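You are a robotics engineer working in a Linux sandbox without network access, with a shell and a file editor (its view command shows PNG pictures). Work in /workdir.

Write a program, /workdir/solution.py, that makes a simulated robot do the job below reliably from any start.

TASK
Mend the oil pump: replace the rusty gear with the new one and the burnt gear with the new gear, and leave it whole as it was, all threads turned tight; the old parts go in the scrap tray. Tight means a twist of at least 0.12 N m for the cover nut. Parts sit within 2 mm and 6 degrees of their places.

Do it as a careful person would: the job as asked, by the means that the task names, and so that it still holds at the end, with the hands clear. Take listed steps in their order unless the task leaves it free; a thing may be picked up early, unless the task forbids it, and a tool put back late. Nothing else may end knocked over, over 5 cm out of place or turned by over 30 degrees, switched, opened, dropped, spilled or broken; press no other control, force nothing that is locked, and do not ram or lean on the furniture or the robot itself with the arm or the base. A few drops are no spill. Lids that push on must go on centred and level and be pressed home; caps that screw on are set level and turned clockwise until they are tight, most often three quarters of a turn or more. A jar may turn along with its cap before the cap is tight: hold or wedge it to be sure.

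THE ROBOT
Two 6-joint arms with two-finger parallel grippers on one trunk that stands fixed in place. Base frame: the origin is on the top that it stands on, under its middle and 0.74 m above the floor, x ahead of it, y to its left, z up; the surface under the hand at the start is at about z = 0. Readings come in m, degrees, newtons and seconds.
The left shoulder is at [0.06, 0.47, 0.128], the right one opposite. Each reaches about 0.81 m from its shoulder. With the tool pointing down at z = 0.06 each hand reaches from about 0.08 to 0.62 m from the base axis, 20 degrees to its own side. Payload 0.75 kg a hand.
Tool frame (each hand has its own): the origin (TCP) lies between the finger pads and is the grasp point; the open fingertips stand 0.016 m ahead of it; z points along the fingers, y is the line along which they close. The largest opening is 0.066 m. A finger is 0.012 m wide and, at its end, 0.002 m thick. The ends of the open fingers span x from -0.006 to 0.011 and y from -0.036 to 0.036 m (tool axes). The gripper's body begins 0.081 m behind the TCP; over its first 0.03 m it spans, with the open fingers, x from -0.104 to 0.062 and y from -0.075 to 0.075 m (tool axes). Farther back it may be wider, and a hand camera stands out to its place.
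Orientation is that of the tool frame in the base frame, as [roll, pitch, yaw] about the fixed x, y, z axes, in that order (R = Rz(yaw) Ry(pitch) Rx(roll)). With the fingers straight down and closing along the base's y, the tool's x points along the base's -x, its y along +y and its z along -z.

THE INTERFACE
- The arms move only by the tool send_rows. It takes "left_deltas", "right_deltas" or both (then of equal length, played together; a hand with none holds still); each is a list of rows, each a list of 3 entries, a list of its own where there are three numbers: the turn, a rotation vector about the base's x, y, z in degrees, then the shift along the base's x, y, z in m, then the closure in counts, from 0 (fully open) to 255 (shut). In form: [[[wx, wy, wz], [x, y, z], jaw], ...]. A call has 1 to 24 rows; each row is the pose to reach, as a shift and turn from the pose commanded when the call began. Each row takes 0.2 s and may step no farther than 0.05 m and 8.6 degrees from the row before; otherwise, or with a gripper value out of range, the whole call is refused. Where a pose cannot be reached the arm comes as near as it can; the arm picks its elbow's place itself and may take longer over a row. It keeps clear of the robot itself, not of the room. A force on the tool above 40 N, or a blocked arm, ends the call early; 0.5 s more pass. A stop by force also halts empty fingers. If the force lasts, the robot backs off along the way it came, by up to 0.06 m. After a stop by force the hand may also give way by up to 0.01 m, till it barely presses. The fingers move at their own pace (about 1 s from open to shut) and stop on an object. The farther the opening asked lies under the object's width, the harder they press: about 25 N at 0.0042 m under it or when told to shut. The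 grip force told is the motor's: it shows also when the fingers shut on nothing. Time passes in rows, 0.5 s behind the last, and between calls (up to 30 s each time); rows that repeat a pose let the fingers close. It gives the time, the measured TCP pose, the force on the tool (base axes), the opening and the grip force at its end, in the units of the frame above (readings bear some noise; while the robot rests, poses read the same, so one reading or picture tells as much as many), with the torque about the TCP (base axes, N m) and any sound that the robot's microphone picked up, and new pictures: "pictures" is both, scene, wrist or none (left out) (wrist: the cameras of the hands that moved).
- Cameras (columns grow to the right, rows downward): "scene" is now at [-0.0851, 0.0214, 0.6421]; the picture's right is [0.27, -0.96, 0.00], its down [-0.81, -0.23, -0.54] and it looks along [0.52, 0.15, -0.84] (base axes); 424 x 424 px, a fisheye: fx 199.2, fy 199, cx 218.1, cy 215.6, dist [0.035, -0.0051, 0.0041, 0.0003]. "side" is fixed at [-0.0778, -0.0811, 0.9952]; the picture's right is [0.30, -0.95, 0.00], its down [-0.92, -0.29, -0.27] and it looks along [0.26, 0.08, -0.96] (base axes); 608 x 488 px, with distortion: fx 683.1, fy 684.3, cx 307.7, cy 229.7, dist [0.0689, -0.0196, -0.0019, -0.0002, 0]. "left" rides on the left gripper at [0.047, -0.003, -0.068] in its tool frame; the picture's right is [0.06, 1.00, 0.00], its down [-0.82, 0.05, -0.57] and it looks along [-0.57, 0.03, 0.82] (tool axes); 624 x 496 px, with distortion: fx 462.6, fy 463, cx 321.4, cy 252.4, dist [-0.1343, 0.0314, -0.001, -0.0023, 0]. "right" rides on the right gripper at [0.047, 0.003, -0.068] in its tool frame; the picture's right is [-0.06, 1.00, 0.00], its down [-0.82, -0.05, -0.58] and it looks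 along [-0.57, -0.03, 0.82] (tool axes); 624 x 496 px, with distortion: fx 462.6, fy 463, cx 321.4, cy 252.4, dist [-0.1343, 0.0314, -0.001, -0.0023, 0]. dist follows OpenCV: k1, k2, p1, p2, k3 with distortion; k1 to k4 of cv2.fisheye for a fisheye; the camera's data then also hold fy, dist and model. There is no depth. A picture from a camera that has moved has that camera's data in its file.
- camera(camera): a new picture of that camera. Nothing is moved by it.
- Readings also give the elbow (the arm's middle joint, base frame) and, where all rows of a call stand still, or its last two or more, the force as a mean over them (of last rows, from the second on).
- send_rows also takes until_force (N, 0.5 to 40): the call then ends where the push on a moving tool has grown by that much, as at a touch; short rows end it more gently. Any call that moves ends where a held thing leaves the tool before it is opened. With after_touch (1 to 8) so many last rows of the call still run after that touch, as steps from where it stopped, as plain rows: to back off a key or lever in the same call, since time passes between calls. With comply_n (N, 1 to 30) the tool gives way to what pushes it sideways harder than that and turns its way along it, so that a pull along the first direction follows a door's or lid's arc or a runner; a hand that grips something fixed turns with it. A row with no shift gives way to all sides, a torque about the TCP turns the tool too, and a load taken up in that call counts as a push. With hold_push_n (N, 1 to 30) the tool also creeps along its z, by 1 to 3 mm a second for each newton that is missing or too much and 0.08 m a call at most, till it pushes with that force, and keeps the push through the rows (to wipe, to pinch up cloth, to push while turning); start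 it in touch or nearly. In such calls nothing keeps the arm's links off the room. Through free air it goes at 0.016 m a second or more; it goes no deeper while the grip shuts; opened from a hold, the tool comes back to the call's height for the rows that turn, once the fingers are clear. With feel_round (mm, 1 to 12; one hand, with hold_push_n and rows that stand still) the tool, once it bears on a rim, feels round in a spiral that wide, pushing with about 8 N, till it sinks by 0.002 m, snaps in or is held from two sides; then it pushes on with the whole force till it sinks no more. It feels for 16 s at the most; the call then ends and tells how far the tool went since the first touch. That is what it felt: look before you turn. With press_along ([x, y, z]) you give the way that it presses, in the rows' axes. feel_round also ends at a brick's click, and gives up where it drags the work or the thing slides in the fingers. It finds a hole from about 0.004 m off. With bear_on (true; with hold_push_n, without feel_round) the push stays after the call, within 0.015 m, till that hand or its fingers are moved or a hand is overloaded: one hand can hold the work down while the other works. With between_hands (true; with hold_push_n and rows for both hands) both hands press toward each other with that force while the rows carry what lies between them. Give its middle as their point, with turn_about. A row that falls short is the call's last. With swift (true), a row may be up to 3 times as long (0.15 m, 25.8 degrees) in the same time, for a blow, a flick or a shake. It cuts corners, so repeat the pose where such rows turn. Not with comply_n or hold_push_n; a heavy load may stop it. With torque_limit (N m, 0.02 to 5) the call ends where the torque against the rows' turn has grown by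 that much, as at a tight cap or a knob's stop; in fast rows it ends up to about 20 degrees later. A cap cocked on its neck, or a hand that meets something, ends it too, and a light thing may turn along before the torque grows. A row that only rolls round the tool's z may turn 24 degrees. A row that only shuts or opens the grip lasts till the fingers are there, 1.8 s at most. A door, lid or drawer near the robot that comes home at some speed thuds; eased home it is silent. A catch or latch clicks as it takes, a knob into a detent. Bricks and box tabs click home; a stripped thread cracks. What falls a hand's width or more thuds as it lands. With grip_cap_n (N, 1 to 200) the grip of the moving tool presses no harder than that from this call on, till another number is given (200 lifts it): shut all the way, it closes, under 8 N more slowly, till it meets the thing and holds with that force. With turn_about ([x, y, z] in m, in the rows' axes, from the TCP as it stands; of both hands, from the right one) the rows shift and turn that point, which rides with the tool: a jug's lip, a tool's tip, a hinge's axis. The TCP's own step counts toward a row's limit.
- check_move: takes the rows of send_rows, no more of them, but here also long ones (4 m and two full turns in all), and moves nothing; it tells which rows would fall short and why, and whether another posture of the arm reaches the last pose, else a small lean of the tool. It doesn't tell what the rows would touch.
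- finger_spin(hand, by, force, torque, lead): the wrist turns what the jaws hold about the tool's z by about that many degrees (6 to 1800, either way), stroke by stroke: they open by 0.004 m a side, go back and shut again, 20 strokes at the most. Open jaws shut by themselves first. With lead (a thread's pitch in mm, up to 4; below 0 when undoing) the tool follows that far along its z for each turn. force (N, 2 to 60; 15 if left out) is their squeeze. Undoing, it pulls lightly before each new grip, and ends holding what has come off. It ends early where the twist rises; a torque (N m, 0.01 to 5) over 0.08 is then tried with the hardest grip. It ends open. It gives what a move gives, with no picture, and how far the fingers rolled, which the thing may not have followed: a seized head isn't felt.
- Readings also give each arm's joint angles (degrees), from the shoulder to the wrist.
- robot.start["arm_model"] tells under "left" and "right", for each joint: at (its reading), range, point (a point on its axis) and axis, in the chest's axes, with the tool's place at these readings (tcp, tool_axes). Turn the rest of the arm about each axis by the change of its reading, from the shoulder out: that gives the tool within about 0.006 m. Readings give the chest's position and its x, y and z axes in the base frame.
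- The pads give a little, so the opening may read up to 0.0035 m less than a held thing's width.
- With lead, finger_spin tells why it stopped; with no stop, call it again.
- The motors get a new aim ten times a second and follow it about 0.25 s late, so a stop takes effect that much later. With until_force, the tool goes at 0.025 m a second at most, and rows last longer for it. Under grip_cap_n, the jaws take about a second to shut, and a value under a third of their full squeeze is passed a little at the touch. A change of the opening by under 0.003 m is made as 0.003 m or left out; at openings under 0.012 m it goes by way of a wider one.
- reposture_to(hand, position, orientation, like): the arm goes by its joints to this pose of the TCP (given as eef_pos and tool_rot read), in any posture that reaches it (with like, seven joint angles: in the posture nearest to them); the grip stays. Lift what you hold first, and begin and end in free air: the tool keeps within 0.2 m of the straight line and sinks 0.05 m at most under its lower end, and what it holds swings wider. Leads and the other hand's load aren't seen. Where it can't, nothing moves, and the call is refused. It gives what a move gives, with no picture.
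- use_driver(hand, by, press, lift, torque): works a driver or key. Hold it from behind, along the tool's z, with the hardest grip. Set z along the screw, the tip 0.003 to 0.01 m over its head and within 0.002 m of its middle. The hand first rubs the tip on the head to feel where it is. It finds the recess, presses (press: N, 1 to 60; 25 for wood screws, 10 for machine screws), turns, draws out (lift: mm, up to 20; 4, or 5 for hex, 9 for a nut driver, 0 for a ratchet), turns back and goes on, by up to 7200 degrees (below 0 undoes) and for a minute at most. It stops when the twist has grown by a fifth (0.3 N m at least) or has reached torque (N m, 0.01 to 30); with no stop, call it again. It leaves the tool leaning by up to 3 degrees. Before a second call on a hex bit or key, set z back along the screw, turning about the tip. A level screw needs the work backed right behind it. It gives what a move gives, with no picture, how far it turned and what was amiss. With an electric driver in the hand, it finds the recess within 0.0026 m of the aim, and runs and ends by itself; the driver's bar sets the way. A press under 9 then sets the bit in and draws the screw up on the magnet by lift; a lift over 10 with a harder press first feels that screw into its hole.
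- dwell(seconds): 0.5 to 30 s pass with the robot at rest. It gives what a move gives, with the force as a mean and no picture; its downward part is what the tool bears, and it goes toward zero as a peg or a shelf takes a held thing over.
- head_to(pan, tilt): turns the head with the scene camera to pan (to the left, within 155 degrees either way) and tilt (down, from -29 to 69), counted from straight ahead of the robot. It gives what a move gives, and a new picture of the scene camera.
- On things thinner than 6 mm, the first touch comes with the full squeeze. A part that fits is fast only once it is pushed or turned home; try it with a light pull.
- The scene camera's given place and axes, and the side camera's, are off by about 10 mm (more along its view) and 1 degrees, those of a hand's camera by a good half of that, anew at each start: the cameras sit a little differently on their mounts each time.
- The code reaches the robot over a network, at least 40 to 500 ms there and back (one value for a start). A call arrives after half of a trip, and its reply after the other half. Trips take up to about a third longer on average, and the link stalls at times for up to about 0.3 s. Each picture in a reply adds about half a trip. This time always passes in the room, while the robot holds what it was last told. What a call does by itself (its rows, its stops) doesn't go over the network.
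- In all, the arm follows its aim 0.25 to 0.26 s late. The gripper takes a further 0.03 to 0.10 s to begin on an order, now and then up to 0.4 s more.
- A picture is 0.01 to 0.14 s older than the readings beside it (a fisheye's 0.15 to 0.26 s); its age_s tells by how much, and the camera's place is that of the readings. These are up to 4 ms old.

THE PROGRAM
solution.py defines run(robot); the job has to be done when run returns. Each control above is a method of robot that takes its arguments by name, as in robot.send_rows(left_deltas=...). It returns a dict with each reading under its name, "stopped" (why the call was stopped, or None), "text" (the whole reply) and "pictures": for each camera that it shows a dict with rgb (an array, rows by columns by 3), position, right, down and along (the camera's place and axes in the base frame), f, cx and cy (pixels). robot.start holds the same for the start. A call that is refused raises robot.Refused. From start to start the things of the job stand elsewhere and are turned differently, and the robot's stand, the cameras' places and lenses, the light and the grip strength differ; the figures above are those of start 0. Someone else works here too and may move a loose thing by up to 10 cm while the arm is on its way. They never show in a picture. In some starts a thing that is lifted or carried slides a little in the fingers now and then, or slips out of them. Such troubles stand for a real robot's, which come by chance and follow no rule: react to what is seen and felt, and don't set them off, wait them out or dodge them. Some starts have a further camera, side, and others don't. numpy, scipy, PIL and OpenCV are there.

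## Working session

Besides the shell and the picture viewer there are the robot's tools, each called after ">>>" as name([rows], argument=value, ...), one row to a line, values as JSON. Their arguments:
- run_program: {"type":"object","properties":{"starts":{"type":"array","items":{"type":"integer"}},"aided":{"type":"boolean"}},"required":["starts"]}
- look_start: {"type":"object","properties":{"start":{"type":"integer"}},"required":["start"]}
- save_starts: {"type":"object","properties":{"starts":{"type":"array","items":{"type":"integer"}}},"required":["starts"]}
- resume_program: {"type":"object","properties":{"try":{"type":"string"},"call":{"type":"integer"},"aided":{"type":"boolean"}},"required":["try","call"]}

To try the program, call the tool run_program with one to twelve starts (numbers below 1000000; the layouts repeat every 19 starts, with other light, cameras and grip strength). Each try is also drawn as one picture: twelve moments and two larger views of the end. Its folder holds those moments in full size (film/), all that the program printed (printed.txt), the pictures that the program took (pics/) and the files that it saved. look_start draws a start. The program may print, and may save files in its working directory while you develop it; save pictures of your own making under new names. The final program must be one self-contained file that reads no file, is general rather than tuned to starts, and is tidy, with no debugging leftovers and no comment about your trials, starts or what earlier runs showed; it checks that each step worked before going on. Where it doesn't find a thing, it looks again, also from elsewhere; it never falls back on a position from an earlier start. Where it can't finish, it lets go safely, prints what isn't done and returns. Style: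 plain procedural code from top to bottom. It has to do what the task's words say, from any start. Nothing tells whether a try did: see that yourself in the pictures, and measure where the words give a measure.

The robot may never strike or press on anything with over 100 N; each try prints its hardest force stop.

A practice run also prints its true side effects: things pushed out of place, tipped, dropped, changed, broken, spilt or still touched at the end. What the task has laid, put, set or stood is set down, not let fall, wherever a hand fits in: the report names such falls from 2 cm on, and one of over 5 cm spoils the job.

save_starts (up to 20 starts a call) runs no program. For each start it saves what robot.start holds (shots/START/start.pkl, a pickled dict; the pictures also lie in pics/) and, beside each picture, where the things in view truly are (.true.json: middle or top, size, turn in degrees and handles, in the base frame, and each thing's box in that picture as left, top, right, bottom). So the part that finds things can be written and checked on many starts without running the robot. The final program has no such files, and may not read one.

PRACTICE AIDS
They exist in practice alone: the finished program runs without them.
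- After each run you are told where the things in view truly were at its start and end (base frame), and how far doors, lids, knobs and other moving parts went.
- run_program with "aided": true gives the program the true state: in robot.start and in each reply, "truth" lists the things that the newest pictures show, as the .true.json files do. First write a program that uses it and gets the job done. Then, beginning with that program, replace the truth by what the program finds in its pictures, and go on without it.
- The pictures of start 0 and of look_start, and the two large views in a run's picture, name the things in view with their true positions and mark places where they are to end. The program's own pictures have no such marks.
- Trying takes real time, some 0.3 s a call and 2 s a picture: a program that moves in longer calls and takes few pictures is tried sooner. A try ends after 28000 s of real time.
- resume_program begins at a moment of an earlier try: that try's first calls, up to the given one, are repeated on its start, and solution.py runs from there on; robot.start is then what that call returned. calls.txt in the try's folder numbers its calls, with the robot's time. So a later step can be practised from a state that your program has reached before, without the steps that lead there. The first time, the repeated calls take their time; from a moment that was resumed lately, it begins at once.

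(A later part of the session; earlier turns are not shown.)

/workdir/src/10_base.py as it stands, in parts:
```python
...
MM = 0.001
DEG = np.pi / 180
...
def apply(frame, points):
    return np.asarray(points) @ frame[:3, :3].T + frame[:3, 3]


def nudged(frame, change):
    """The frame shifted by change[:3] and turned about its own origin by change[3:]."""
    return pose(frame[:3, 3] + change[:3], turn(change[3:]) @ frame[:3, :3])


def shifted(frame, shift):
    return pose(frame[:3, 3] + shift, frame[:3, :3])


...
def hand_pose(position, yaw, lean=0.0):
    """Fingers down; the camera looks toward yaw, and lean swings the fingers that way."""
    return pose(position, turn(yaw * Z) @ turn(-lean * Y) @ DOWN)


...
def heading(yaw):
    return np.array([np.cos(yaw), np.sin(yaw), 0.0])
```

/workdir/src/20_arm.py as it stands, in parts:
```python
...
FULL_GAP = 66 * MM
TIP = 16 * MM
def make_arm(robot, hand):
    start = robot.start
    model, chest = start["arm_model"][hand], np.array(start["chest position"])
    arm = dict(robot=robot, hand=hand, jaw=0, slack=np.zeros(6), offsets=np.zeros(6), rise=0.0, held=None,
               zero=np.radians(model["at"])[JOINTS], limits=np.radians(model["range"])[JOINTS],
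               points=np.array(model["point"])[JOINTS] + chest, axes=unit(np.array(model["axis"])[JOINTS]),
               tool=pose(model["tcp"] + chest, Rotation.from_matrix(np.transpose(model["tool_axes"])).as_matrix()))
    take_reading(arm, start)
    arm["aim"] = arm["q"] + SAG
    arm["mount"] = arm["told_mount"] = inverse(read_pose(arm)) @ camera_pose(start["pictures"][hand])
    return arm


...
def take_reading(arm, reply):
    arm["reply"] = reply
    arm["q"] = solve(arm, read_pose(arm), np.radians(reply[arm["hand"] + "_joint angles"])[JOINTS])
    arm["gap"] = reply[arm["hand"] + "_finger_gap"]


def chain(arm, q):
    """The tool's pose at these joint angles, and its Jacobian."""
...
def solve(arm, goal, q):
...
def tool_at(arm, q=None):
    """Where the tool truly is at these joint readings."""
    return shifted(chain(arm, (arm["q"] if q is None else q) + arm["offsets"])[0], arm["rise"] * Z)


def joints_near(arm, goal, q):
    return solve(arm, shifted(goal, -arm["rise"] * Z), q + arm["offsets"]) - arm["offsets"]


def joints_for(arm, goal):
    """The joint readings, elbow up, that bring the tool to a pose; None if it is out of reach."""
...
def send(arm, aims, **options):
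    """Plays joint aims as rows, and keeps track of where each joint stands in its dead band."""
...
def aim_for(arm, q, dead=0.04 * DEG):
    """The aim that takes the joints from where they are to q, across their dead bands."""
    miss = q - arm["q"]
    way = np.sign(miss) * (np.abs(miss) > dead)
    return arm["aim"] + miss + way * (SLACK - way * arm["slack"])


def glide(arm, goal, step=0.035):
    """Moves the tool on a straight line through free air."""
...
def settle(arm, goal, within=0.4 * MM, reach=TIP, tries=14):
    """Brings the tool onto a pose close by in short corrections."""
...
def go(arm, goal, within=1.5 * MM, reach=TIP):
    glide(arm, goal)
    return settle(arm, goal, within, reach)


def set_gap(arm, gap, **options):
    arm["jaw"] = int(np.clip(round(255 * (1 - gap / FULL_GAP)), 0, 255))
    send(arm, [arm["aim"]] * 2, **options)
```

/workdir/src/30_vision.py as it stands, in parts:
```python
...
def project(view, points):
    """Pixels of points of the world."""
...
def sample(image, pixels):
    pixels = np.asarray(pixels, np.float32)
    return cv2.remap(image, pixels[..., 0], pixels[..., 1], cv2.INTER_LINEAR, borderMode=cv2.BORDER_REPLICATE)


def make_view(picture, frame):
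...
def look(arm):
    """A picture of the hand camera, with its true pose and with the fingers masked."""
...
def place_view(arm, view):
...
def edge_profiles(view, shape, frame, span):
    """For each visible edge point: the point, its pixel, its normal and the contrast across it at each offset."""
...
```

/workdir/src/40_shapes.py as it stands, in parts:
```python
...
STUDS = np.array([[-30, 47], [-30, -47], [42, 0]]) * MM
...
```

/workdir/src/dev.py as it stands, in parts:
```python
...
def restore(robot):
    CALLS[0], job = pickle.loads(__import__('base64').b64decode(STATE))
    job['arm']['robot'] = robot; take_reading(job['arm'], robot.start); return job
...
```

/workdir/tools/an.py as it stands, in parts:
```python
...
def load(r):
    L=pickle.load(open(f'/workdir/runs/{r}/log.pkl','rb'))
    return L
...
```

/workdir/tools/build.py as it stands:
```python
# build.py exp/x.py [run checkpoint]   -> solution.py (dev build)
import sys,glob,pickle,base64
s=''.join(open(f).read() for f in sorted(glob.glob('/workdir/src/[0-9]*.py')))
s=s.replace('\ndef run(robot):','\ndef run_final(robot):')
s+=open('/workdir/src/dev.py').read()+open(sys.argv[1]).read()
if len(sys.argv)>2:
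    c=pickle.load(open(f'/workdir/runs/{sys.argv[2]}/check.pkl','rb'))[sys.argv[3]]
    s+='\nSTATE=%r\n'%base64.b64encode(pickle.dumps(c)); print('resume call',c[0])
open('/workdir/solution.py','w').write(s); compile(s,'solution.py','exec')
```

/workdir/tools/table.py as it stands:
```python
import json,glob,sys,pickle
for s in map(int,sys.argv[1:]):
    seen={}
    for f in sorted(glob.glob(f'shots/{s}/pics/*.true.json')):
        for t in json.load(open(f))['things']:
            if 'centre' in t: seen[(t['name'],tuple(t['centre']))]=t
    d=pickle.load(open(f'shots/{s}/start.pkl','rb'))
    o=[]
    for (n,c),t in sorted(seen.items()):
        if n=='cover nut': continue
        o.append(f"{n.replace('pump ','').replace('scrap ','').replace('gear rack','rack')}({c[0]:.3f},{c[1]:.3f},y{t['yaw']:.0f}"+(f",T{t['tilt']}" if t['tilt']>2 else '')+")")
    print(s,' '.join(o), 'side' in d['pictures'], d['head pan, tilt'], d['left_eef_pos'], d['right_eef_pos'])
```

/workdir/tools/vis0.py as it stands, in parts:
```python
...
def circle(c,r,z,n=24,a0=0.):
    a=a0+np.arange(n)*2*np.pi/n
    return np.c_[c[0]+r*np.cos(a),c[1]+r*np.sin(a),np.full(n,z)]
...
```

View /workdir/tmp/a.png

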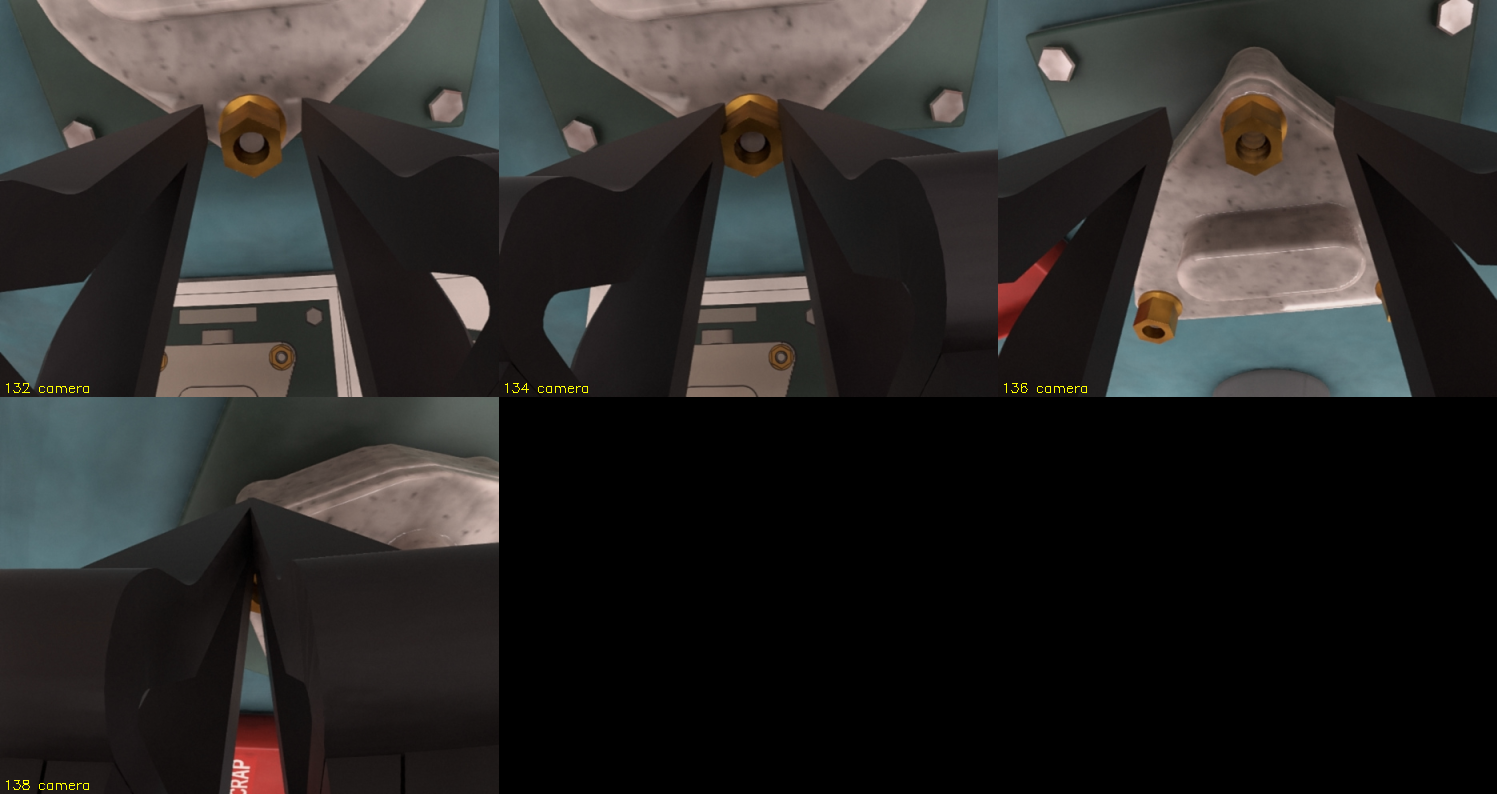

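```bash
cd /workdir && cat > tools/env.py <<'EOF'
# dev: exec the src parts into this namespace, helpers for offline work on logs
import glob,pickle,sys
exec(''.join(open(f).read() for f in sorted(glob.glob('/workdir/src/[0-9]*.py'))))
np.set_printoptions(precision=2,suppress=True,linewidth=220)
def trace(*a): print(*[('%.3f'%x) if isinstance(x,(float,np.floating)) else x for x in a])
def state(*a): pass
def checkpoint(*a): pass
def load(r): return pickle.load(open(f'/workdir/runs/{r}/log.pkl','rb'))
def check(r,name): return pickle.load(open(f'/workdir/runs/{r}/check.pkl','rb'))[name][1]
def pic(e,c='right'):
    p=dict(e['pictures'][c]); p['rgb']=cv2.imdecode(p['png'],1); return p
def save(f,rgb): cv2.imwrite(f,np.ascontiguousarray(np.clip(rgb,0,255).astype(np.uint8)[...,::-1]))
def view_of(arm,e):
    take_reading(arm,e); v=make_view(pic(e,arm['hand']),np.eye(4)); v.update(q=arm['q'],gap=arm['gap']); return place_view(arm,v)
def montage(T,cols,f='/workdir/tmp/a.png',sc=1):
    T=[cv2.resize(t,None,fx=sc,fy=sc,interpolation=cv2.INTER_AREA if sc<1 else cv2.INTER_CUBIC) for t in T]
    h=max(t.shape[0] for t in T);w=max(t.shape[1] for t in T)
    W=np.zeros((h*((len(T)+cols-1)//cols),w*cols,3),np.uint8)
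    for k,t in enumerate(T): W[h*(k//cols):h*(k//cols)+t.shape[0],w*(k%cols):w*(k%cols)+t.shape[1]]=np.clip(t,0,255)
    save(f,W)
def ortho(v,frame,z,x0,x1,y0,y1,res):
    Xg,Yg=np.meshgrid(np.arange(x1,x0,-res),np.arange(y1,y0,-res),indexing='ij')
    return sample(v['rgb'],project(v,apply(frame,np.stack([Xg,Yg,np.full_like(Xg,z)],-1))))
def overlay(v,shape,frame,sc=2,im=None):
    if im is None: im=cv2.resize(v['rgb'],None,fx=sc,fy=sc,interpolation=cv2.INTER_CUBIC)
    for p in edge_profiles(v,shape,frame,2)[1]: cv2.circle(im,tuple(((p+.5)*sc-.5).round().astype(int)),1,(0,255,0),-1)
    return im
EOF
cat > tmp/j1.py <<'EOF'
exec(open('/workdir/tools/env.py').read())
L=load('008_start2'); arm=check('008_start2','cal')['arm']
aim=arm['aim']; prev=None
for i in range(25,132):
    e=L[i]
    if e['tag']!='send_rows': continue
    r=e['args']['right_deltas'][-1]
    f=nudged(chain(arm,aim)[0],np.r_[r[1],np.radians(r[0])]); a2=solve(arm,f,aim)
    q0=arm['q']; take_reading(arm,e)
    if i>50: print(i,'cmd',(a2-aim)/DEG,'mov',(arm['q']-q0)/DEG,'lag',(a2-arm['q'])/DEG)
    aim=a2
EOF
python tmp/j1.py
```

```text
51 cmd [-0.1  -0.03 -0.01 -0.1   0.02 -0.03] mov [-0.2  -0.02 -0.01 -0.    0.01 -0.2 ] lag [ 0.09 -1.75 -0.26 -0.11 -0.29  0.32]
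53 cmd [0. 0. 0. 0. 0. 0.] mov [-0.02  0.02 -0.11  0.    0.09 -0.02] lag [ 0.11 -1.77 -0.15 -0.11 -0.38  0.34]
54 cmd [ -5.98  14.82 -22.4   -0.13   8.76  -5.95] mov [ -5.73  13.73 -22.17  -0.33   8.52  -5.22] lag [-0.14 -0.68 -0.38  0.09 -0.15 -0.39]
55 cmd [-0.1  -0.01 -0.09  0.15  0.03 -0.4 ] mov [-0.07  0.15 -0.37  0.18  0.24 -0.63] lag [-0.17 -0.84 -0.1   0.06 -0.37 -0.15]
56 cmd [-0.05 -1.05  0.21  0.01 -0.16  0.08] mov [-0.12 -0.04  0.02 -0.   -0.   -0.21] lag [-0.11 -1.86  0.08  0.08 -0.52  0.14]
57 cmd [ 0.04 -0.09  0.17  0.02 -0.15  0.23] mov [ 0.    0.02 -0.08  0.01  0.07  0.2 ] lag [-0.08 -1.98  0.33  0.09 -0.74  0.18]
58 cmd [ 0.03 -0.11  0.23  0.01 -0.21  0.09] mov [-0.01  0.   -0.04  0.    0.04 -0.01] lag [-0.03 -2.09  0.6   0.11 -0.99  0.28]
59 cmd [ 0.06 -0.11  0.26  0.01 -0.24  0.1 ] mov [ 0.05 -0.09  0.45  0.03 -0.64  0.38] lag [-0.02 -2.11  0.42  0.09 -0.59  0.  ]
60 cmd [ 0.   -0.04 -0.19 -0.01  0.24 -0.19] mov [-0.04  0.02 -0.08  0.09  0.09 -0.06] lag [ 0.02 -2.17  0.31 -0.   -0.44 -0.12]
61 cmd [ 0.03 -0.06 -0.02 -0.16  0.17 -0.14] mov [ 0.   -0.06  0.06 -0.   -0.    0.  ] lag [ 0.04 -2.18  0.23 -0.17 -0.26 -0.26]
62 cmd [ 0.03 -0.02 -0.06 -0.08  0.17 -0.14] mov [ 0.02  0.03 -0.07 -0.05  0.09 -0.47] lag [ 0.05 -2.23  0.25 -0.2  -0.18  0.07]
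63 cmd [ 0.01 -0.04 -0.   -0.04  0.1   0.21] mov [-0.04  0.   -0.02 -0.    0.02 -0.04] lag [ 0.11 -2.27  0.27 -0.24 -0.1   0.32]
64 cmd [ 0.04 -0.04  0.01 -0.04  0.09  0.24] mov [ 0.03 -0.08  0.07 -0.27 -0.07  0.59] lag [ 0.12 -2.23  0.21 -0.01  0.06 -0.03]
65 cmd [ 0.02  0.02 -0.04  0.16  0.14 -0.2 ] mov [-0.01 -0.01 -0.08 -0.05  0.69 -0.21] lag [ 0.14 -2.21  0.24  0.21 -0.5  -0.01]
66 cmd [ 0.02  0.02  0.02  0.2  -0.38 -0.04] mov [-0.01 -0.02 -0.02  0.13 -0.02 -0.04] lag [ 0.17 -2.18  0.28  0.28 -0.86 -0.01]
67 cmd [ 0.03  0.03  0.03  0.1  -0.37 -0.01] mov [ 0.03 -0.07  0.08  0.18 -0.69  0.01] lag [ 0.17 -2.08  0.23  0.2  -0.54 -0.03]
68 cmd [ 0.01  0.99 -0.03 -0.04  0.15 -0.01] mov [ 0.08  0.01 -0.05  0.06  0.18  0.17] lag [ 0.1  -1.1   0.25  0.1  -0.56 -0.21]
70 cmd [-0.14  0.2   0.62 -0.1  -0.65 -0.14] mov [ 0.02  0.03  0.14 -0.06 -0.33 -0.34] lag [-0.07 -0.93  0.74  0.06 -0.88 -0.  ]
71 cmd [-0.07  0.18  0.26 -0.03 -0.22  0.15] mov [-0.06  0.02  0.45  0.03 -0.57 -0.12] lag [-0.08 -0.77  0.55  0.   -0.53  0.27]
72 cmd [-0.03  0.17 -0.19 -0.05  0.21  0.21] mov [-0.1   0.05  0.09 -0.04 -0.04  0.12] lag [-0.02 -0.66  0.27 -0.01 -0.28  0.36]
73 cmd [ 0.13  0.13 -0.14 -0.02  0.24  0.12] mov [-0.04  0.02 -0.01  0.09  0.03  0.04] lag [ 0.16 -0.56  0.14 -0.13 -0.07  0.45]
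74 cmd [ 0.07  0.11 -0.14 -0.09  0.22  0.09] mov [ 0.    0.36 -0.07 -0.07  0.68  0.32] lag [ 0.23 -0.81  0.07 -0.15 -0.54  0.22]
75 cmd [ 0.07 -1.01 -0.08 -0.04 -0.3  -0.16] mov [ 0.14  0.01  0.01 -0.26 -0.46  0.01] lag [ 0.16 -1.83 -0.02  0.06 -0.38  0.05]
76 cmd [-0.03 -0.17 -0.09  0.15  0.09 -0.16] mov [ 0.03  0.02 -0.09  0.05  0.19 -0.09] lag [ 0.1  -2.01 -0.03  0.16 -0.49 -0.02]
77 cmd [-0.08 -0.18 -0.03  0.11 -0.15 -0.09] mov [ 0.   -0.01 -0.1   0.04  0.03  0.08] lag [ 0.01 -2.18  0.05  0.23 -0.67 -0.19]
78 cmd [-0.06 -0.17  0.27  0.08 -0.12 -0.15] mov [ 0.    0.01 -0.07  0.    0.06 -0.  ] lag [-0.05 -2.36  0.39  0.31 -0.85 -0.34]
79 cmd [-0.06 -0.18  0.1   0.08 -0.17 -0.15] mov [-0.05 -0.33  0.11  0.27 -0.46 -0.52] lag [-0.06 -2.21  0.39  0.12 -0.56  0.03]
80 cmd [-0.02  1.02  0.02 -0.13  0.18  0.24] mov [ 0.   -0.07  0.07 -0.14 -0.14  0.44] lag [-0.08 -1.12  0.34  0.13 -0.24 -0.17]
81 cmd [-0.02  0.12 -0.03 -0.02  0.28 -0.13] mov [-0.01  0.01 -0.03  0.16  0.4  -0.16] lag [-0.09 -1.01  0.33 -0.05 -0.36 -0.14]
82 cmd [-0.01  0.11 -0.01 -0.14 -0.02  0.03] mov [-0.09  0.01 -0.02 -0.04  0.08 -0.19] lag [-0.   -0.92  0.34 -0.14 -0.46  0.07]
83 cmd [ 0.14  0.1   0.01 -0.11 -0.08  0.17] mov [-0.02  0.17 -0.07 -0.12  0.17  0.01] lag [ 0.15 -0.99  0.42 -0.12 -0.71  0.23]
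84 cmd [ 0.07  0.18  0.41 -0.01 -0.7   0.16] mov [ 0.07  0.11  0.11 -0.11 -0.46  0.22] lag [ 0.16 -0.92  0.72 -0.03 -0.95  0.18]
85 cmd [ 0.02  0.03  0.33  0.16 -0.35  0.  ] mov [ 0.01  0.03  0.31  0.07 -0.53  0.03] lag [ 0.17 -0.92  0.74  0.05 -0.77  0.15]
86 cmd [ 0.01  0.    0.09  0.01  0.07 -0.02] mov [ 0.    0.03  0.4   0.01 -0.21 -0.07] lag [ 0.18 -0.95  0.43  0.06 -0.49  0.2 ]
87 cmd [ 0.01 -0.02 -0.21  0.01  0.2   0.03] mov [-0.    0.    0.01 -0.   -0.02  0.  ] lag [ 0.19 -0.97  0.21  0.06 -0.27  0.23]
88 cmd [ 0.01 -0.02 -0.22  0.01  0.22  0.03] mov [ 0.   -0.05  0.08 -0.   -0.03  0.  ] lag [ 0.2  -0.94 -0.09  0.07 -0.02  0.25]
89 cmd [ 0.01  0.02 -0.28  0.01  0.24  0.03] mov [-0.01  0.02 -0.13  0.06  0.24 -0.03] lag [ 0.22 -0.94 -0.24  0.02 -0.02  0.31]
90 cmd [ 0.02  0.   -0.18 -0.03  0.06  0.05] mov [ 0.01  0.06 -0.42  0.01  0.36 -0.02] lag [ 0.23 -1.   -0.01 -0.02 -0.31  0.39]
91 cmd [ 0.01  0.19  0.53 -0.04 -0.69  0.07] mov [ 0.03 -0.08  0.18 -0.01 -0.31  0.15] lag [ 0.21 -0.73  0.35 -0.04 -0.69  0.31]
92 cmd [-0.01  0.16  0.33 -0.03 -0.46 -0.2 ] mov [-0.01  0.12  0.02  0.02 -0.47 -0.1 ] lag [ 0.22 -0.69  0.66 -0.09 -0.68  0.21]
93 cmd [-0.    0.07  0.32 -0.08 -0.12  0.03] mov [ 0.03 -0.    0.61 -0.05 -0.51  0.09] lag [ 0.19 -0.62  0.36 -0.12 -0.29  0.16]
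94 cmd [-0.02  0.07 -0.15 -0.01  0.28 -0.03] mov [-0.02  0.09 -0.11  0.05  0.15 -0.04] lag [ 0.19 -0.63  0.33 -0.18 -0.16  0.17]
95 cmd [-0.    0.01 -0.06 -0.05  0.16  0.  ] mov [ 0.02  0.35 -0.07 -0.04  0.58  0.03] lag [ 0.17 -0.97  0.35 -0.19 -0.58  0.13]
96 cmd [-0.02 -1.   -0.   -0.02 -0.27 -0.03] mov [-0.    0.02 -0.05 -0.09 -0.01  0.02] lag [ 0.15 -1.99  0.39 -0.12 -0.85  0.09]
97 cmd [-0.02 -0.27  0.03  0.18 -0.27 -0.04] mov [ 0.01 -0.02 -0.01  0.08 -0.15 -0.01] lag [ 0.12 -2.23  0.44 -0.02 -0.96  0.05]
98 cmd [-0.03 -0.25  0.23 -0.01 -0.15 -0.04] mov [ 0.01 -0.07  0.07 -0.15 -0.16  0.15] lag [ 0.09 -2.41  0.6   0.12 -0.96 -0.13]
99 cmd [-0.03 -0.2  -0.01  0.1  -0.03 -0.15] mov [-0.02 -0.38  0.14  0.22 -0.57 -0.38] lag [ 0.08 -2.23  0.45 -0.   -0.43  0.11]
100 cmd [-0.01  1.   -0.24 -0.14  0.39  0.14] mov [ 0.02  0.03 -0.08 -0.13  0.1  -0.05] lag [ 0.05 -1.25  0.29 -0.01 -0.13  0.3 ]
101 cmd [-0.03  0.07 -0.06  0.04  0.32  0.18] mov [-0.02  0.   -0.07  0.01  0.85  0.26] lag [ 0.04 -1.19  0.31  0.01 -0.67  0.23]
102 cmd [-0.01  0.06 -0.    0.03 -0.32 -0.01] mov [ 0.01 -0.06  0.09 -0.02 -0.25 -0.08] lag [ 0.02 -1.06  0.22  0.06 -0.74  0.3 ]
103 cmd [-0.02  0.11 -0.07  0.1  -0.13  0.06] mov [-0.   -0.01  0.03  0.04 -0.11 -0.01] lag [ 0.01 -0.94  0.13  0.12 -0.76  0.36]
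104 cmd [-0.02  0.12 -0.09  0.01 -0.05  0.06] mov [-0.01  0.03 -0.05 -0.01 -0.17  0.39] lag [-0.   -0.86  0.1   0.14 -0.64  0.02]
105 cmd [-0.01  0.21  0.5   0.02 -0.4  -0.24] mov [ 0.03  0.07  0.04  0.08 -0.28  0.12] lag [-0.04 -0.71  0.56  0.08 -0.77 -0.34]
106 cmd [-0.03  0.16  0.17 -0.18 -0.08 -0.33] mov [-0.06  0.23 -0.1   0.    0.04 -0.65] lag [-0.02 -0.78  0.83 -0.1  -0.88 -0.02]
107 cmd [ 0.01 -0.01  0.24 -0.04 -0.1   0.16] mov [-0.05  0.04  0.49 -0.09 -0.36 -0.08] lag [ 0.04 -0.83  0.58 -0.05 -0.63  0.22]
108 cmd [ 0.12 -0.04 -0.18  0.03  0.16  0.22] mov [ 0.01 -0.03  0.07 -0.09 -0.08  0.04] lag [ 0.15 -0.84  0.33  0.07 -0.38  0.4 ]
109 cmd [ 0.04 -0.02 -0.18  0.13  0.22  0.19] mov [ 0.03  0.05 -0.07  0.1   0.09  0.4 ] lag [ 0.16 -0.91  0.22  0.09 -0.25  0.18]
110 cmd [ 0.01 -0.96 -0.13  0.02  0.15 -0.14] mov [ 0.02 -0.05  0.06 -0.02  0.32  0.12] lag [ 0.15 -1.81  0.03  0.13 -0.42 -0.08]
111 cmd [-0.   -0.01 -0.18  0.04 -0.12 -0.2 ] mov [ 0.   -0.   -0.4   0.08  0.2  -0.25] lag [ 0.15 -1.83  0.25  0.09 -0.74 -0.03]
112 cmd [-0.   -0.01  0.2  -0.03 -0.23 -0.02] mov [ 0.03 -0.08  0.08 -0.06 -0.14 -0.05] lag [ 0.12 -1.76  0.37  0.12 -0.83  0.  ]
113 cmd [-0.03  1.08  0.06  0.02 -0.13  0.02] mov [-0.    0.02  0.01  0.16 -0.39  0.07] lag [ 0.09 -0.7   0.42 -0.03 -0.57 -0.04]
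114 cmd [-0.03  0.03  0.05 -0.15  0.16 -0.03] mov [ 0.01 -0.02  0.07 -0.   -0.05  0.01] lag [ 0.06 -0.65  0.41 -0.17 -0.36 -0.08]
115 cmd [-0.03  0.05  0.   -0.1   0.2  -0.04] mov [-0.03  0.15 -0.12 -0.35  0.25 -0.05] lag [ 0.06 -0.75  0.53  0.08 -0.41 -0.07]
116 cmd [-0.   -1.06  0.09  0.16  0.02 -0.  ] mov [ 0.01  0.06 -0.04  0.28  0.1  -0.07] lag [ 0.05 -1.87  0.66 -0.04 -0.49 -0.01]
117 cmd [-0.01 -0.11  0.12 -0.13 -0.13  0.21] mov [ 0.  0.  0. -0. -0. -0.] lag [ 0.05 -1.99  0.77 -0.17 -0.62  0.21]
118 cmd [-0.01 -0.11  0.12 -0.05 -0.06  0.05] mov [-0.01 -0.09  0.26 -0.04 -0.08  0.01] lag [ 0.05 -2.01  0.64 -0.18 -0.6   0.25]
119 cmd [ 0.    1.15  0.26 -0.02 -0.32  0.04] mov [ 0.02 -0.03  0.86 -0.15 -0.79  0.03] lag [ 0.03 -0.82  0.04 -0.05 -0.13  0.26]
120 cmd [-0.02  0.08 -0.52  0.16  0.29  0.02] mov [ 0.    0.01  0.01 -0.   -0.02  0.  ] lag [ 0.02 -0.75 -0.5   0.11  0.18  0.27]
121 cmd [-0.02  0.07 -0.53  0.1   0.3   0.02] mov [-0.02  0.16 -1.22  0.25  1.05  0.03] lag [ 0.02 -0.84  0.19 -0.04 -0.57  0.26]
122 cmd [-0.   -1.06  0.38 -0.14 -0.48 -0.  ] mov [ 0.    0.01 -0.04  0.    0.03  0.  ] lag [ 0.01 -1.92  0.62 -0.18 -1.08  0.26]
123 cmd [-0.   -0.06  0.42 -0.09 -0.51 -0.01] mov [ 0.02 -0.11  0.39 -0.36 -0.74  0.14] lag [-0.01 -1.86  0.64  0.08 -0.85  0.11]
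124 cmd [-0.02  0.03  0.12  0.17  0.05 -0.19] mov [-0.    0.04  0.46  0.04 -0.37  0.02] lag [-0.02 -1.88  0.31  0.21 -0.43 -0.1 ]
125 cmd [-0.01 -0.   -0.22  0.14  0.32 -0.13] mov [-0.01  0.03 -0.18  0.26  0.58 -0.1 ] lag [-0.02 -1.91  0.26  0.09 -0.69 -0.13]
126 cmd [-0.01 -0.03 -0.09 -0.13 -0.11 -0.05] mov [ 0.    0.01 -0.05  0.    0.05  0.  ] lag [-0.03 -1.94  0.23 -0.05 -0.84 -0.18]
127 cmd [-0.01 -0.03 -0.05 -0.06 -0.14 -0.05] mov [-0.01 -0.08 -0.04 -0.16 -0.28 -0.07] lag [-0.03 -1.9   0.23  0.06 -0.7  -0.17]
128 cmd [-0.    0.02 -0.01  0.16  0.13 -0.  ] mov [-0.01  0.02 -0.06  0.    0.04 -0.01] lag [-0.03 -1.9   0.27  0.22 -0.61 -0.16]
129 cmd [0.   0.01 0.03 0.07 0.04 0.01] mov [-0.01 -0.06  0.06  0.04 -0.09 -0.02] lag [-0.01 -1.84  0.24  0.24 -0.47 -0.14]
130 cmd [ 0.01  1.04 -0.02  0.04  0.11  0.02] mov [ 0.02 -0.05  0.07  0.14 -0.07  0.09] lag [-0.02 -0.75  0.15  0.14 -0.29 -0.2 ]
131 cmd [-0.    0.09 -0.07 -0.17  0.16 -0.04] mov [-0.01  0.18 -0.04 -0.03  0.18  0.01] lag [-0.02 -0.84  0.13  0.   -0.31 -0.25]
```

```bash
cd /workdir
cat > exp/e2.py <<'EOF'
def roll(arm, angle, **options):
    """Turns the hand about its own axis, counter-clockwise seen from above."""
    count = int(abs(angle) / (22 * DEG)) + 1
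    return send(arm, [arm["aim"] - np.r_[np.zeros(5), angle * (k + 1) / count] for k in range(count)], **options)
def tr(arm,name):
    return [(t['centre'],t['yaw'],t['tilt']) for t in arm['reply'].get('truth',[]) if t['name']==name]
def main(robot):
    job=restore(robot); arm=job['arm']; pump=job['pump']
    s=apply(pump,np.r_[STUDS[2],0])
    z=0.0597
    for i in range(24):
        set_gap(arm,0);state(arm,'shut')
        roll(arm,120*DEG);state(arm,'rolled')
        z0=tool_at(arm)[2,3]
        base=arm['aim']
        up=joints_near(arm,shifted(tool_at(arm),5*MM*Z),arm['q'])
        send(arm,[aim_for(arm,up)]*2); state(arm,'pull')
        look(arm); trace(i,tr(arm,'cover nut')[-1:], (tool_at(arm)[2,3]-z0)*1e3)
        if tool_at(arm)[2,3]-z0>3*MM: break
        send(arm,[base])
        set_gap(arm,24*MM)
        roll(arm,-120*DEG)
        z+=0.45*MM
        settle(arm,hand_pose(s+(z+TIP)*Z,0),0.8*MM,tries=5)
    glide(arm,shifted(tool_at(arm),0.03*Z)); state(arm,'up'); look(arm); trace(tr(arm,'cover nut'))
    checkpoint('nutoff',job)
EOF
python tools/build.py exp/e2.py 008_start2 atnut
```

```text
resume call 132
```

>>> resume_program(try="008_start2", call=132, aided=true)

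```text
start 2: the program ran to its end; ended at 294 s after 162 calls; force stops 0; side effects: op nut2 is still touched; picture: runs/009_start2/film.png
truly, at the start (base frame, m): new gear middle [0.267, -0.372, 0.026], turned -173.0 degrees; new gear middle [0.379, -0.22, 0.026], turned -47.0 degrees; pump cover middle [0.236, -0.02, 0.061], turned -90.0 degrees; cover nut middle [0.2, 0.027, 0.063], turned -90.0 degrees; cover nut middle [0.2, -0.067, 0.063], turned -90.0 degrees; cover nut middle [0.272, -0.02, 0.063], turned -90.0 degrees; scrap tray top [0.193, 0.185, 0.004], turned -69.0 degrees; leaflet middle [0.483, 0.081, 0.133], turned -91.0 degrees; scrap tray middle [0.193, 0.185, 0.014], turned -69.0 degrees; gear rack middle [0.295, -0.24, 0.01], turned -90.0 degrees; spanner middle [0.5, -0.42, 0.004], turned -30.0 degrees
truly, at the end (base frame, m): new gear middle [0.267, -0.372, 0.026], turned -173.0 degrees; new gear middle [0.379, -0.22, 0.026], turned -47.0 degrees; pump cover middle [0.236, -0.02, 0.061], turned -90.0 degrees; cover nut middle [0.2, 0.027, 0.063], turned -90.0 degrees; cover nut middle [0.2, -0.067, 0.063], turned -90.0 degrees; cover nut middle [0.273, -0.019, 0.103], turned 148.0 degrees; scrap tray top [0.193, 0.185, 0.004], turned -69.0 degrees; leaflet middle [0.483, 0.081, 0.133], turned -91.0 degrees; scrap tray middle [0.193, 0.185, 0.014], turned -69.0 degrees; gear rack middle [0.295, -0.24, 0.01], turned -90.0 degrees
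.6] Mz 0.040 None
[255|123] rolled tip [262.74  -8.49  67.2 ] yaw 119.5 tilt 0.2 gap 13.2 28.300 F [-1.1, -2.0, 6.2] Mz -0.070 None
[256|124] pull tip [262.85  -8.48  67.1 ] yaw 119.7 tilt 0.2 gap 13.2 29.100 F [1.6, 6.0, -10.2] Mz -0.050 None
[257|125] 14 [([0.272, -0.02, 0.069], -92.0, 0)] -0.100
[261|129] shut tip [263.06  -9.2   66.6 ] yaw -0.0 tilt 0.1 gap 13.2 29.300 F [-3.3, -6.8, 1.2] Mz 0.060 None
[262|130] rolled tip [262.83  -8.78  66.91] yaw 119.6 tilt 0.1 gap 13.2 29.000 F [-1.0, -2.3, 2.5] Mz -0.020 None
[263|131] pull tip [262.93  -8.81  66.88] yaw 119.8 tilt 0.1 gap 13.2 29.200 F [-0.4, -1.1, -14.0] Mz -0.030 None
[264|132] 15 [([0.272, -0.02, 0.069], 28.0, 0)] -0.027
[268|136] shut tip [263.36  -8.98  67.4 ] yaw 0.3 tilt 0.1 gap 13.2 29.000 F [-4.0, -7.8, -0.8] Mz 0.030 None
[269|137] rolled tip [262.74  -8.68  67.6 ] yaw 119.3 tilt 0.1 gap 13.2 28.900 F [0.4, 0.4, 6.8] Mz 0.000 None
[270|138] pull tip [262.85  -8.71  67.47] yaw 119.8 tilt 0.1 gap 13.2 29.000 F [1.5, 3.9, -10.7] Mz 0.000 None
[271|139] 16 [([0.272, -0.02, 0.07], 147.0, 0)] -0.127
[275|143] shut tip [263.5   -9.12  66.95] yaw -0.0 tilt 0.2 gap 13.2 29.300 F [-3.2, -5.1, -0.1] Mz 0.010 None
[276|144] rolled tip [262.54  -8.66  67.22] yaw 119.5 tilt 0.3 gap 13.2 29.400 F [-2.3, -0.9, 5.4] Mz -0.050 None
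[277|145] pull tip [262.54  -8.62  67.17] yaw 119.8 tilt 0.1 gap 13.2 29.800 F [0.9, 1.9, -14.4] Mz -0.020 None
[278|146] 17 [([0.272, -0.02, 0.07], -92.0, 0)] -0.055
[282|150] shut tip [263.04  -9.02  67.28] yaw 0.2 tilt 0.0 gap 13.2 29.300 F [-2.9, -6.6, -0.5] Mz 0.020 None
[283|151] rolled tip [263.05  -8.57  67.3 ] yaw 119.6 tilt 0.2 gap 13.2 28.500 F [0.6, 1.1, 4.9] Mz -0.040 None
[284|152] pull tip [263.18  -8.7   67.56] yaw 119.8 tilt 0.2 gap 13.2 29.100 F [1.0, 1.8, -3.0] Mz 0.000 None
[285|153] 18 [([0.272, -0.02, 0.071], 28.0, 0)] 0.260
[289|157] shut tip [264.23  -8.84  67.08] yaw -0.3 tilt 0.3 gap 13.2 29.100 F [-1.4, -3.3, -0.5] Mz 0.010 None
[290|158] rolled tip [262.56  -7.96  67.01] yaw 119.5 tilt 0.3 gap 13.2 29.200 F [-0.8, -0.7, 3.6] Mz 0.000 None
[291|159] pull tip [263.78  -7.75  70.64] yaw 119.7 tilt 0.3 gap 13.2 29.800 F [2.2, 7.6, -1.4] Mz -0.020 None
[292|160] 19 [([0.273, -0.019, 0.074], 148.0, 1)] 3.628
[293|161] up tip [264.37  -7.47  99.  ] yaw 120.0 tilt 0.4 gap 13.2 29.500 F [-0.2, 1.3, -2.9] Mz 0.000 None
[294|162] [([0.2, 0.027, 0.063], -90.0, 0), ([0.2, -0.067, 0.063], -90.0, 0), ([0.274, -0.019, 0.102], 148.0, 1)]
[294|162] CHECKPOINT nutoff
```

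```bash
cd /workdir && ls shots/2 shots/2/pics runs/009_start2 runs/009_start2/film; python tools/table.py 0 1 2 3 4 5 6 7 8 9 10 11 12 13 14 15 16 17 18
```

```text
runs/009_start2:
calls.txt
check.pkl
film
film.png
log.pkl
pics
printed.txt
solution.py

runs/009_start2/film:
00_0s.png
01_21s.png
02_44s.png
03_60s.png
04_77s.png
05_99s.png
06_117s.png
07_147s.png
08_174s.png
09_207s.png
10_257s.png
11_294s.png

shots/2:
pics
start.pkl

shots/2/pics:
000_left.json
000_left.png
000_left.true.json
000_right.json
000_right.png
000_right.true.json
000_scene.json
000_scene.png
000_scene.true.json
000_side.json
000_side.png
000_side.true.json
0 rack(0.344,-0.240,y-90) leaflet(0.513,0.060,y-95) new gear(0.151,-0.031,y170) new gear(0.433,-0.229,y92,T128) cover(0.286,-0.020,y-90) tray(0.248,0.192,y-53) spanner(0.550,-0.420,y-30) True [15.9, 57.3] [0.3268, 0.1309, 0.2363] [0.3256, -0.1351, 0.2363]
1 rack(0.295,-0.190,y-90) leaflet(0.495,-0.024,y-88) new gear(0.148,-0.071,y-86) new gear(0.155,-0.152,y172) cover(0.236,0.030,y-90) tray(0.157,0.250,y-117) spanner(0.500,-0.370,y-30) True [25.3, 44.5] [0.3056, 0.1772, 0.2367] [0.3471, -0.0651, 0.2353]
2 rack(0.295,-0.240,y-90) leaflet(0.483,0.081,y-91) new gear(0.267,-0.372,y-173) new gear(0.379,-0.220,y-47) cover(0.236,-0.020,y-90) tray(0.193,0.185,y-69) spanner(0.500,-0.420,y-30) True [-7.5, 51.3] [0.3507, 0.0419, 0.2354] [0.2777, -0.2194, 0.3232]
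3 rack(0.245,-0.290,y-90) leaflet(0.447,0.055,y-97) new gear(0.177,-0.242,y-94) new gear(0.212,-0.419,y168) cover(0.186,-0.070,y-90) tray(0.213,0.152,y-84) spanner(0.450,-0.470,y-30) True [-21.4, 68.8] [0.3502, 0.0436, 0.2349] [0.3032, -0.2883, 0.3277]
4 rack(0.295,-0.290,y-90) leaflet(0.483,-0.029,y-96) new gear(0.102,-0.188,y59) new gear(0.206,-0.408,y-166) cover(0.236,-0.070,y-90) tray(0.276,0.170,y-80) spanner(0.500,-0.470,y-30) True [-20.7, 52.1] [0.2871, 0.0259, 0.2356] [0.3013, -0.2907, 0.3478]
5 rack(0.295,-0.290,y-90) leaflet(0.472,-0.001,y-84) new gear(0.149,-0.127,y156) new gear(0.472,-0.271,y108) cover(0.236,-0.070,y-90) tray(0.176,0.165,y-115) spanner(0.500,-0.470,y-30) True [21.5, 46.2] [0.3436, 0.079, 0.2352] [0.3214, -0.2675, 0.3027]
6 rack(0.195,-0.290,y-90) leaflet(0.366,-0.044,y-88) new gear(0.079,-0.203,y-137) new gear(0.267,-0.335,y-165) cover(0.136,-0.070,y-90) tray(0.106,0.203,y-100) spanner(0.400,-0.470,y-30) True [-16.1, 68.8] [0.3004, 0.4697, 0.3121] [0.3588, -0.3797, 0.3165]
7 rack(0.345,-0.240,y-90) leaflet(0.538,0.065,y-79) new gear(0.169,-0.224,y-173) new gear(0.529,-0.205,y162) cover(0.286,-0.020,y-90) tray(0.259,0.198,y-55) True [28.2, 68.8] [0.3392, 0.0972, 0.2359] [0.299, -0.1884, 0.2841]
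8 rack(0.245,-0.290,y-90) leaflet(0.431,-0.170,y-97) new gear(0.078,-0.342,y-149) new gear(0.160,-0.298,y150) cover(0.186,-0.070,y-90) tray(0.198,0.153,y-104) spanner(0.450,-0.470,y-30) True [-18.0, 68.8] [0.3957, 0.4696, 0.2034] [0.3954, -0.4709, 0.2029]
9 rack(0.395,-0.290,y-90) leaflet(0.619,-0.042,y-89) new gear(0.121,-0.111,y-49) new gear(0.296,-0.277,y179) cover(0.336,-0.070,y-90) tray(0.320,0.170,y-54) True [-11.9, 58.6] [0.344, 0.0771, 0.2355] [0.3049, -0.1776, 0.2372]
10 rack(0.295,-0.290,y-90) leaflet(0.508,-0.017,y-94) new gear(0.063,-0.120,y162) new gear(0.467,-0.298,y169) cover(0.236,-0.070,y-90) tray(0.278,0.182,y-104) spanner(0.500,-0.470,y-30) True [-14.5, 58.6] [0.3469, 0.0613, 0.2355] [0.2924, -0.1981, 0.2745]
11 rack(0.245,-0.240,y-90) leaflet(0.383,0.070,y-84) new gear(0.171,-0.221,y122) new gear(0.362,-0.227,y-136) cover(0.186,-0.020,y-90) tray(0.093,0.220,y-68) spanner(0.450,-0.420,y-30) True [-14.8, 61.3] [0.3461, 0.0681, 0.235] [0.3065, -0.1749, 0.2724]
12 rack(0.295,-0.262,y-106) leaflet(0.472,0.101,y-82) new gear(0.104,-0.035,y-123) new gear(0.226,-0.318,y83,T39) cover(0.236,-0.020,y-90) tray(0.142,0.170,y-73) spanner(0.500,-0.420,y-30) True [-22.7, 58.8] [0.2775, 0.0787, 0.2805] [0.3514, -0.2247, 0.2371]
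13 rack(0.245,-0.290,y-90) leaflet(0.448,-0.141,y-98) new gear(0.110,-0.321,y19) new gear(0.162,-0.172,y-114) cover(0.186,-0.070,y-90) tray(0.060,0.172,y-69) spanner(0.450,-0.470,y-30) True [-14.7, 59.2] [0.3505, 0.0422, 0.2354] [0.282, -0.3096, 0.3578]
14 rack(0.168,-0.282,y-99) leaflet(0.500,-0.056,y-92) new gear(0.108,-0.198,y-103,T90) new gear(0.338,-0.268,y-116) cover(0.236,-0.070,y-90) tray(0.275,0.179,y-63) spanner(0.500,-0.470,y-30) True [-3.3, 68.8] [0.3434, 0.0779, 0.2356] [0.3402, -0.2418, 0.2371]
15 rack(0.195,-0.290,y-90) leaflet(0.401,-0.030,y-94) new gear(0.084,-0.224,y117) new gear(0.231,-0.153,y126) cover(0.136,-0.070,y-90) spanner(0.400,-0.470,y-30) True [3.2, 68.8] [0.3954, 0.4698, 0.2036] [0.301, -0.3484, 0.3507]
16 rack(0.245,-0.290,y-90) leaflet(0.449,-0.060,y-96) new gear(0.098,-0.092,y-19) new gear(0.148,-0.243,y-134) cover(0.186,-0.070,y-90) tray(0.202,0.145,y-120) spanner(0.450,-0.470,y-30) True [-5.1, 61.1] [0.2888, 0.0044, 0.2377] [0.3395, -0.2431, 0.2378]
17 rack(0.245,-0.290,y-90) leaflet(0.440,-0.066,y-95) new gear(0.062,-0.271,y-154) new gear(0.273,-0.177,y63) cover(0.186,-0.070,y-90) tray(0.214,0.208,y-119) spanner(0.450,-0.470,y-30) True [-13.9, 63.2] [0.3965, 0.4699, 0.2825] [0.3135, -0.3347, 0.2865]
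18 rack(0.345,-0.240,y-90) leaflet(0.523,-0.061,y-100) new gear(0.244,-0.268,y-101) new gear(0.406,-0.335,y-35) cover(0.286,-0.020,y-90) tray(0.237,0.205,y-69) spanner(0.550,-0.420,y-30) True [-3.6, 68.8] [0.3395, 0.0951, 0.2359] [0.2949, -0.1936, 0.2573]
```

View /workdir/runs/009_start2/film.png

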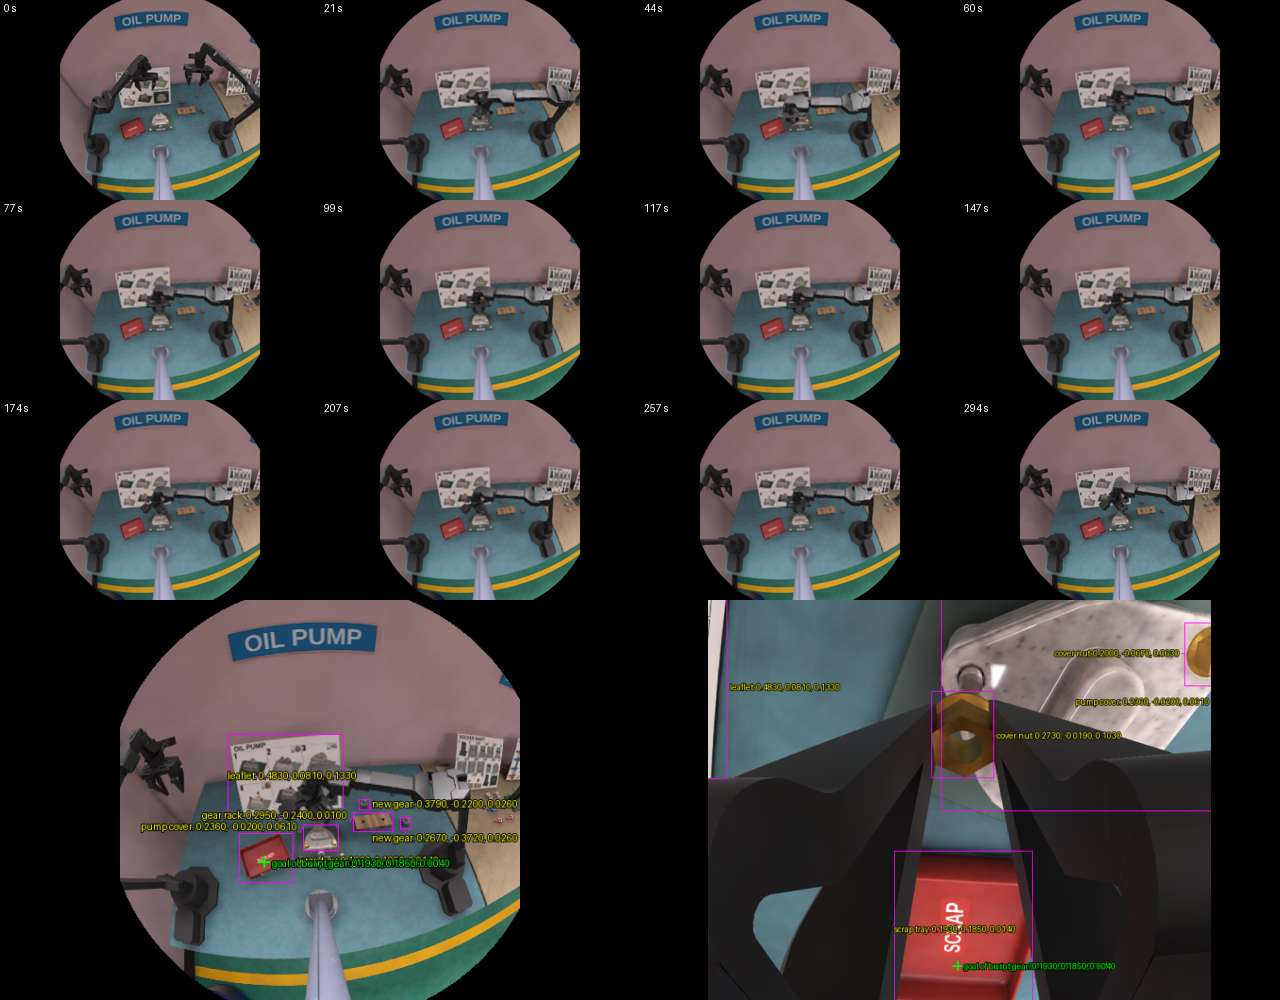

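```bash
cd /workdir
cat > exp/e3.py <<'EOF'
def roll(arm, angle, **options):
    count = int(abs(angle) / (22 * DEG)) + 1
    return send(arm, [arm["aim"] - np.r_[np.zeros(5), angle * (k + 1) / count] for k in range(count)], **options)
def tr(arm,name):
    return [(t['centre'],t['yaw'],t['tilt']) for t in arm['reply'].get('truth',[]) if t['name']==name]
def tip_pose(p,z,yaw=0): return hand_pose((p[0],p[1],z+TIP),yaw)
def put(arm,p,z):
    glide(arm,tip_pose(p,0.11)); go(arm,tip_pose(p,z+0.01)); settle(arm,tip_pose(p,z-0.001),1*MM,tries=4); state(arm,'put')
    set_gap(arm,arm['gap']+12*MM); look(arm); glide(arm,tip_pose(p,0.11))
def main(robot):
    job=restore(robot); arm=job['arm']; pump=job['pump']
    spots=[(0.20,-0.14),(0.16,-0.14),(0.12,-0.14)]
    put(arm,spots[2],0.003)
    for k in (0,1):
        s=apply(pump,np.r_[STUDS[k],0]); z=0.0605
        set_gap(arm,24*MM)
        glide(arm,tip_pose(s,0.11)); go(arm,tip_pose(s,0.078),0.8*MM)
        settle(arm,tip_pose(s,0.069),0.8*MM,tries=4); settle(arm,tip_pose(s,z),0.8*MM,tries=6)
        for i in range(26):
            set_gap(arm,0)
            roll(arm,120*DEG)
            if i>15:
                z0=tool_at(arm)[2,3]; base=arm['aim']
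                up=joints_near(arm,shifted(tool_at(arm),5*MM*Z),arm['q'])
                send(arm,[aim_for(arm,up)]*2); state(arm,'pull %d'%i)
                if tool_at(arm)[2,3]-z0>2.5*MM: break
                send(arm,[base])
            set_gap(arm,24*MM)
            roll(arm,-120*DEG)
            z+=0.417*MM
            settle(arm,tip_pose(s,z),1*MM,tries=4)
        glide(arm,shifted(tool_at(arm),0.04*Z)); look(arm); trace(tr(arm,'cover nut'))
        put(arm,spots[k],0.004)
    checkpoint('nutsoff',job)
    c=pump[:3,3]
    set_gap(arm,FULL_GAP)
    for yaw, back, height, lean in ((0, 40, 150, 0),(0,10,110,0),(90,10,120,0),(-60,20,120,0)):
        glide(arm,hand_pose(c - back * MM * heading(yaw * DEG) + height * MM * Z, yaw * DEG, lean * DEG)); look(arm)
    set_gap(arm,40*MM)
    glide(arm,tip_pose(c,0.09,90*DEG)); go(arm,tip_pose(c,0.075,90*DEG),0.8*MM);go(arm,tip_pose(c,0.059,90*DEG),0.8*MM); look(arm)
    set_gap(arm,0); state(arm,'cover gripped'); look(arm)
    checkpoint('covergrip',job)
    for z in (0.062,0.065,0.068,0.072,0.076,0.08,0.09,0.11):
        settle(arm,tip_pose(c,z,90*DEG),0.8*MM,tries=3); state(arm,'lift'); look(arm); trace(tr(arm,'pump cover'))
    p=(0.14,-0.26)
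    glide(arm,tip_pose(p,0.11,90*DEG)); look(arm); glide(arm,tip_pose(p,0.03,90*DEG))
    for z in np.arange(0.024,0.007,-0.003):
        settle(arm,tip_pose(p,z,90*DEG),1*MM,tries=2); state(arm,'lower')
    set_gap(arm,40*MM); look(arm); trace(tr(arm,'pump cover')); glide(arm,tip_pose(p,0.12,90*DEG)); set_gap(arm,FULL_GAP)
    checkpoint('open',job)
    for yaw, back, height, lean in ((0, 40, 150, 0),(0,10,110,0),(0,0,90,0),(45,10,110,0),(90,10,110,0),(135,10,110,0),(180,10,110,0),(90,0,100,25),(-60,20,110,0),(-90,0,100,0),(0,0,100,-20)):
        g=hand_pose(c - back * MM * heading(yaw * DEG) + height * MM * Z, yaw * DEG, lean * DEG)
        if joints_for(arm,g) is None: continue
        glide(arm,g); look(arm)
    trace(arm['reply']['truth'])
EOF
python tools/build.py exp/e3.py 009_start2 nutoff
```

```text
resume call 294
```

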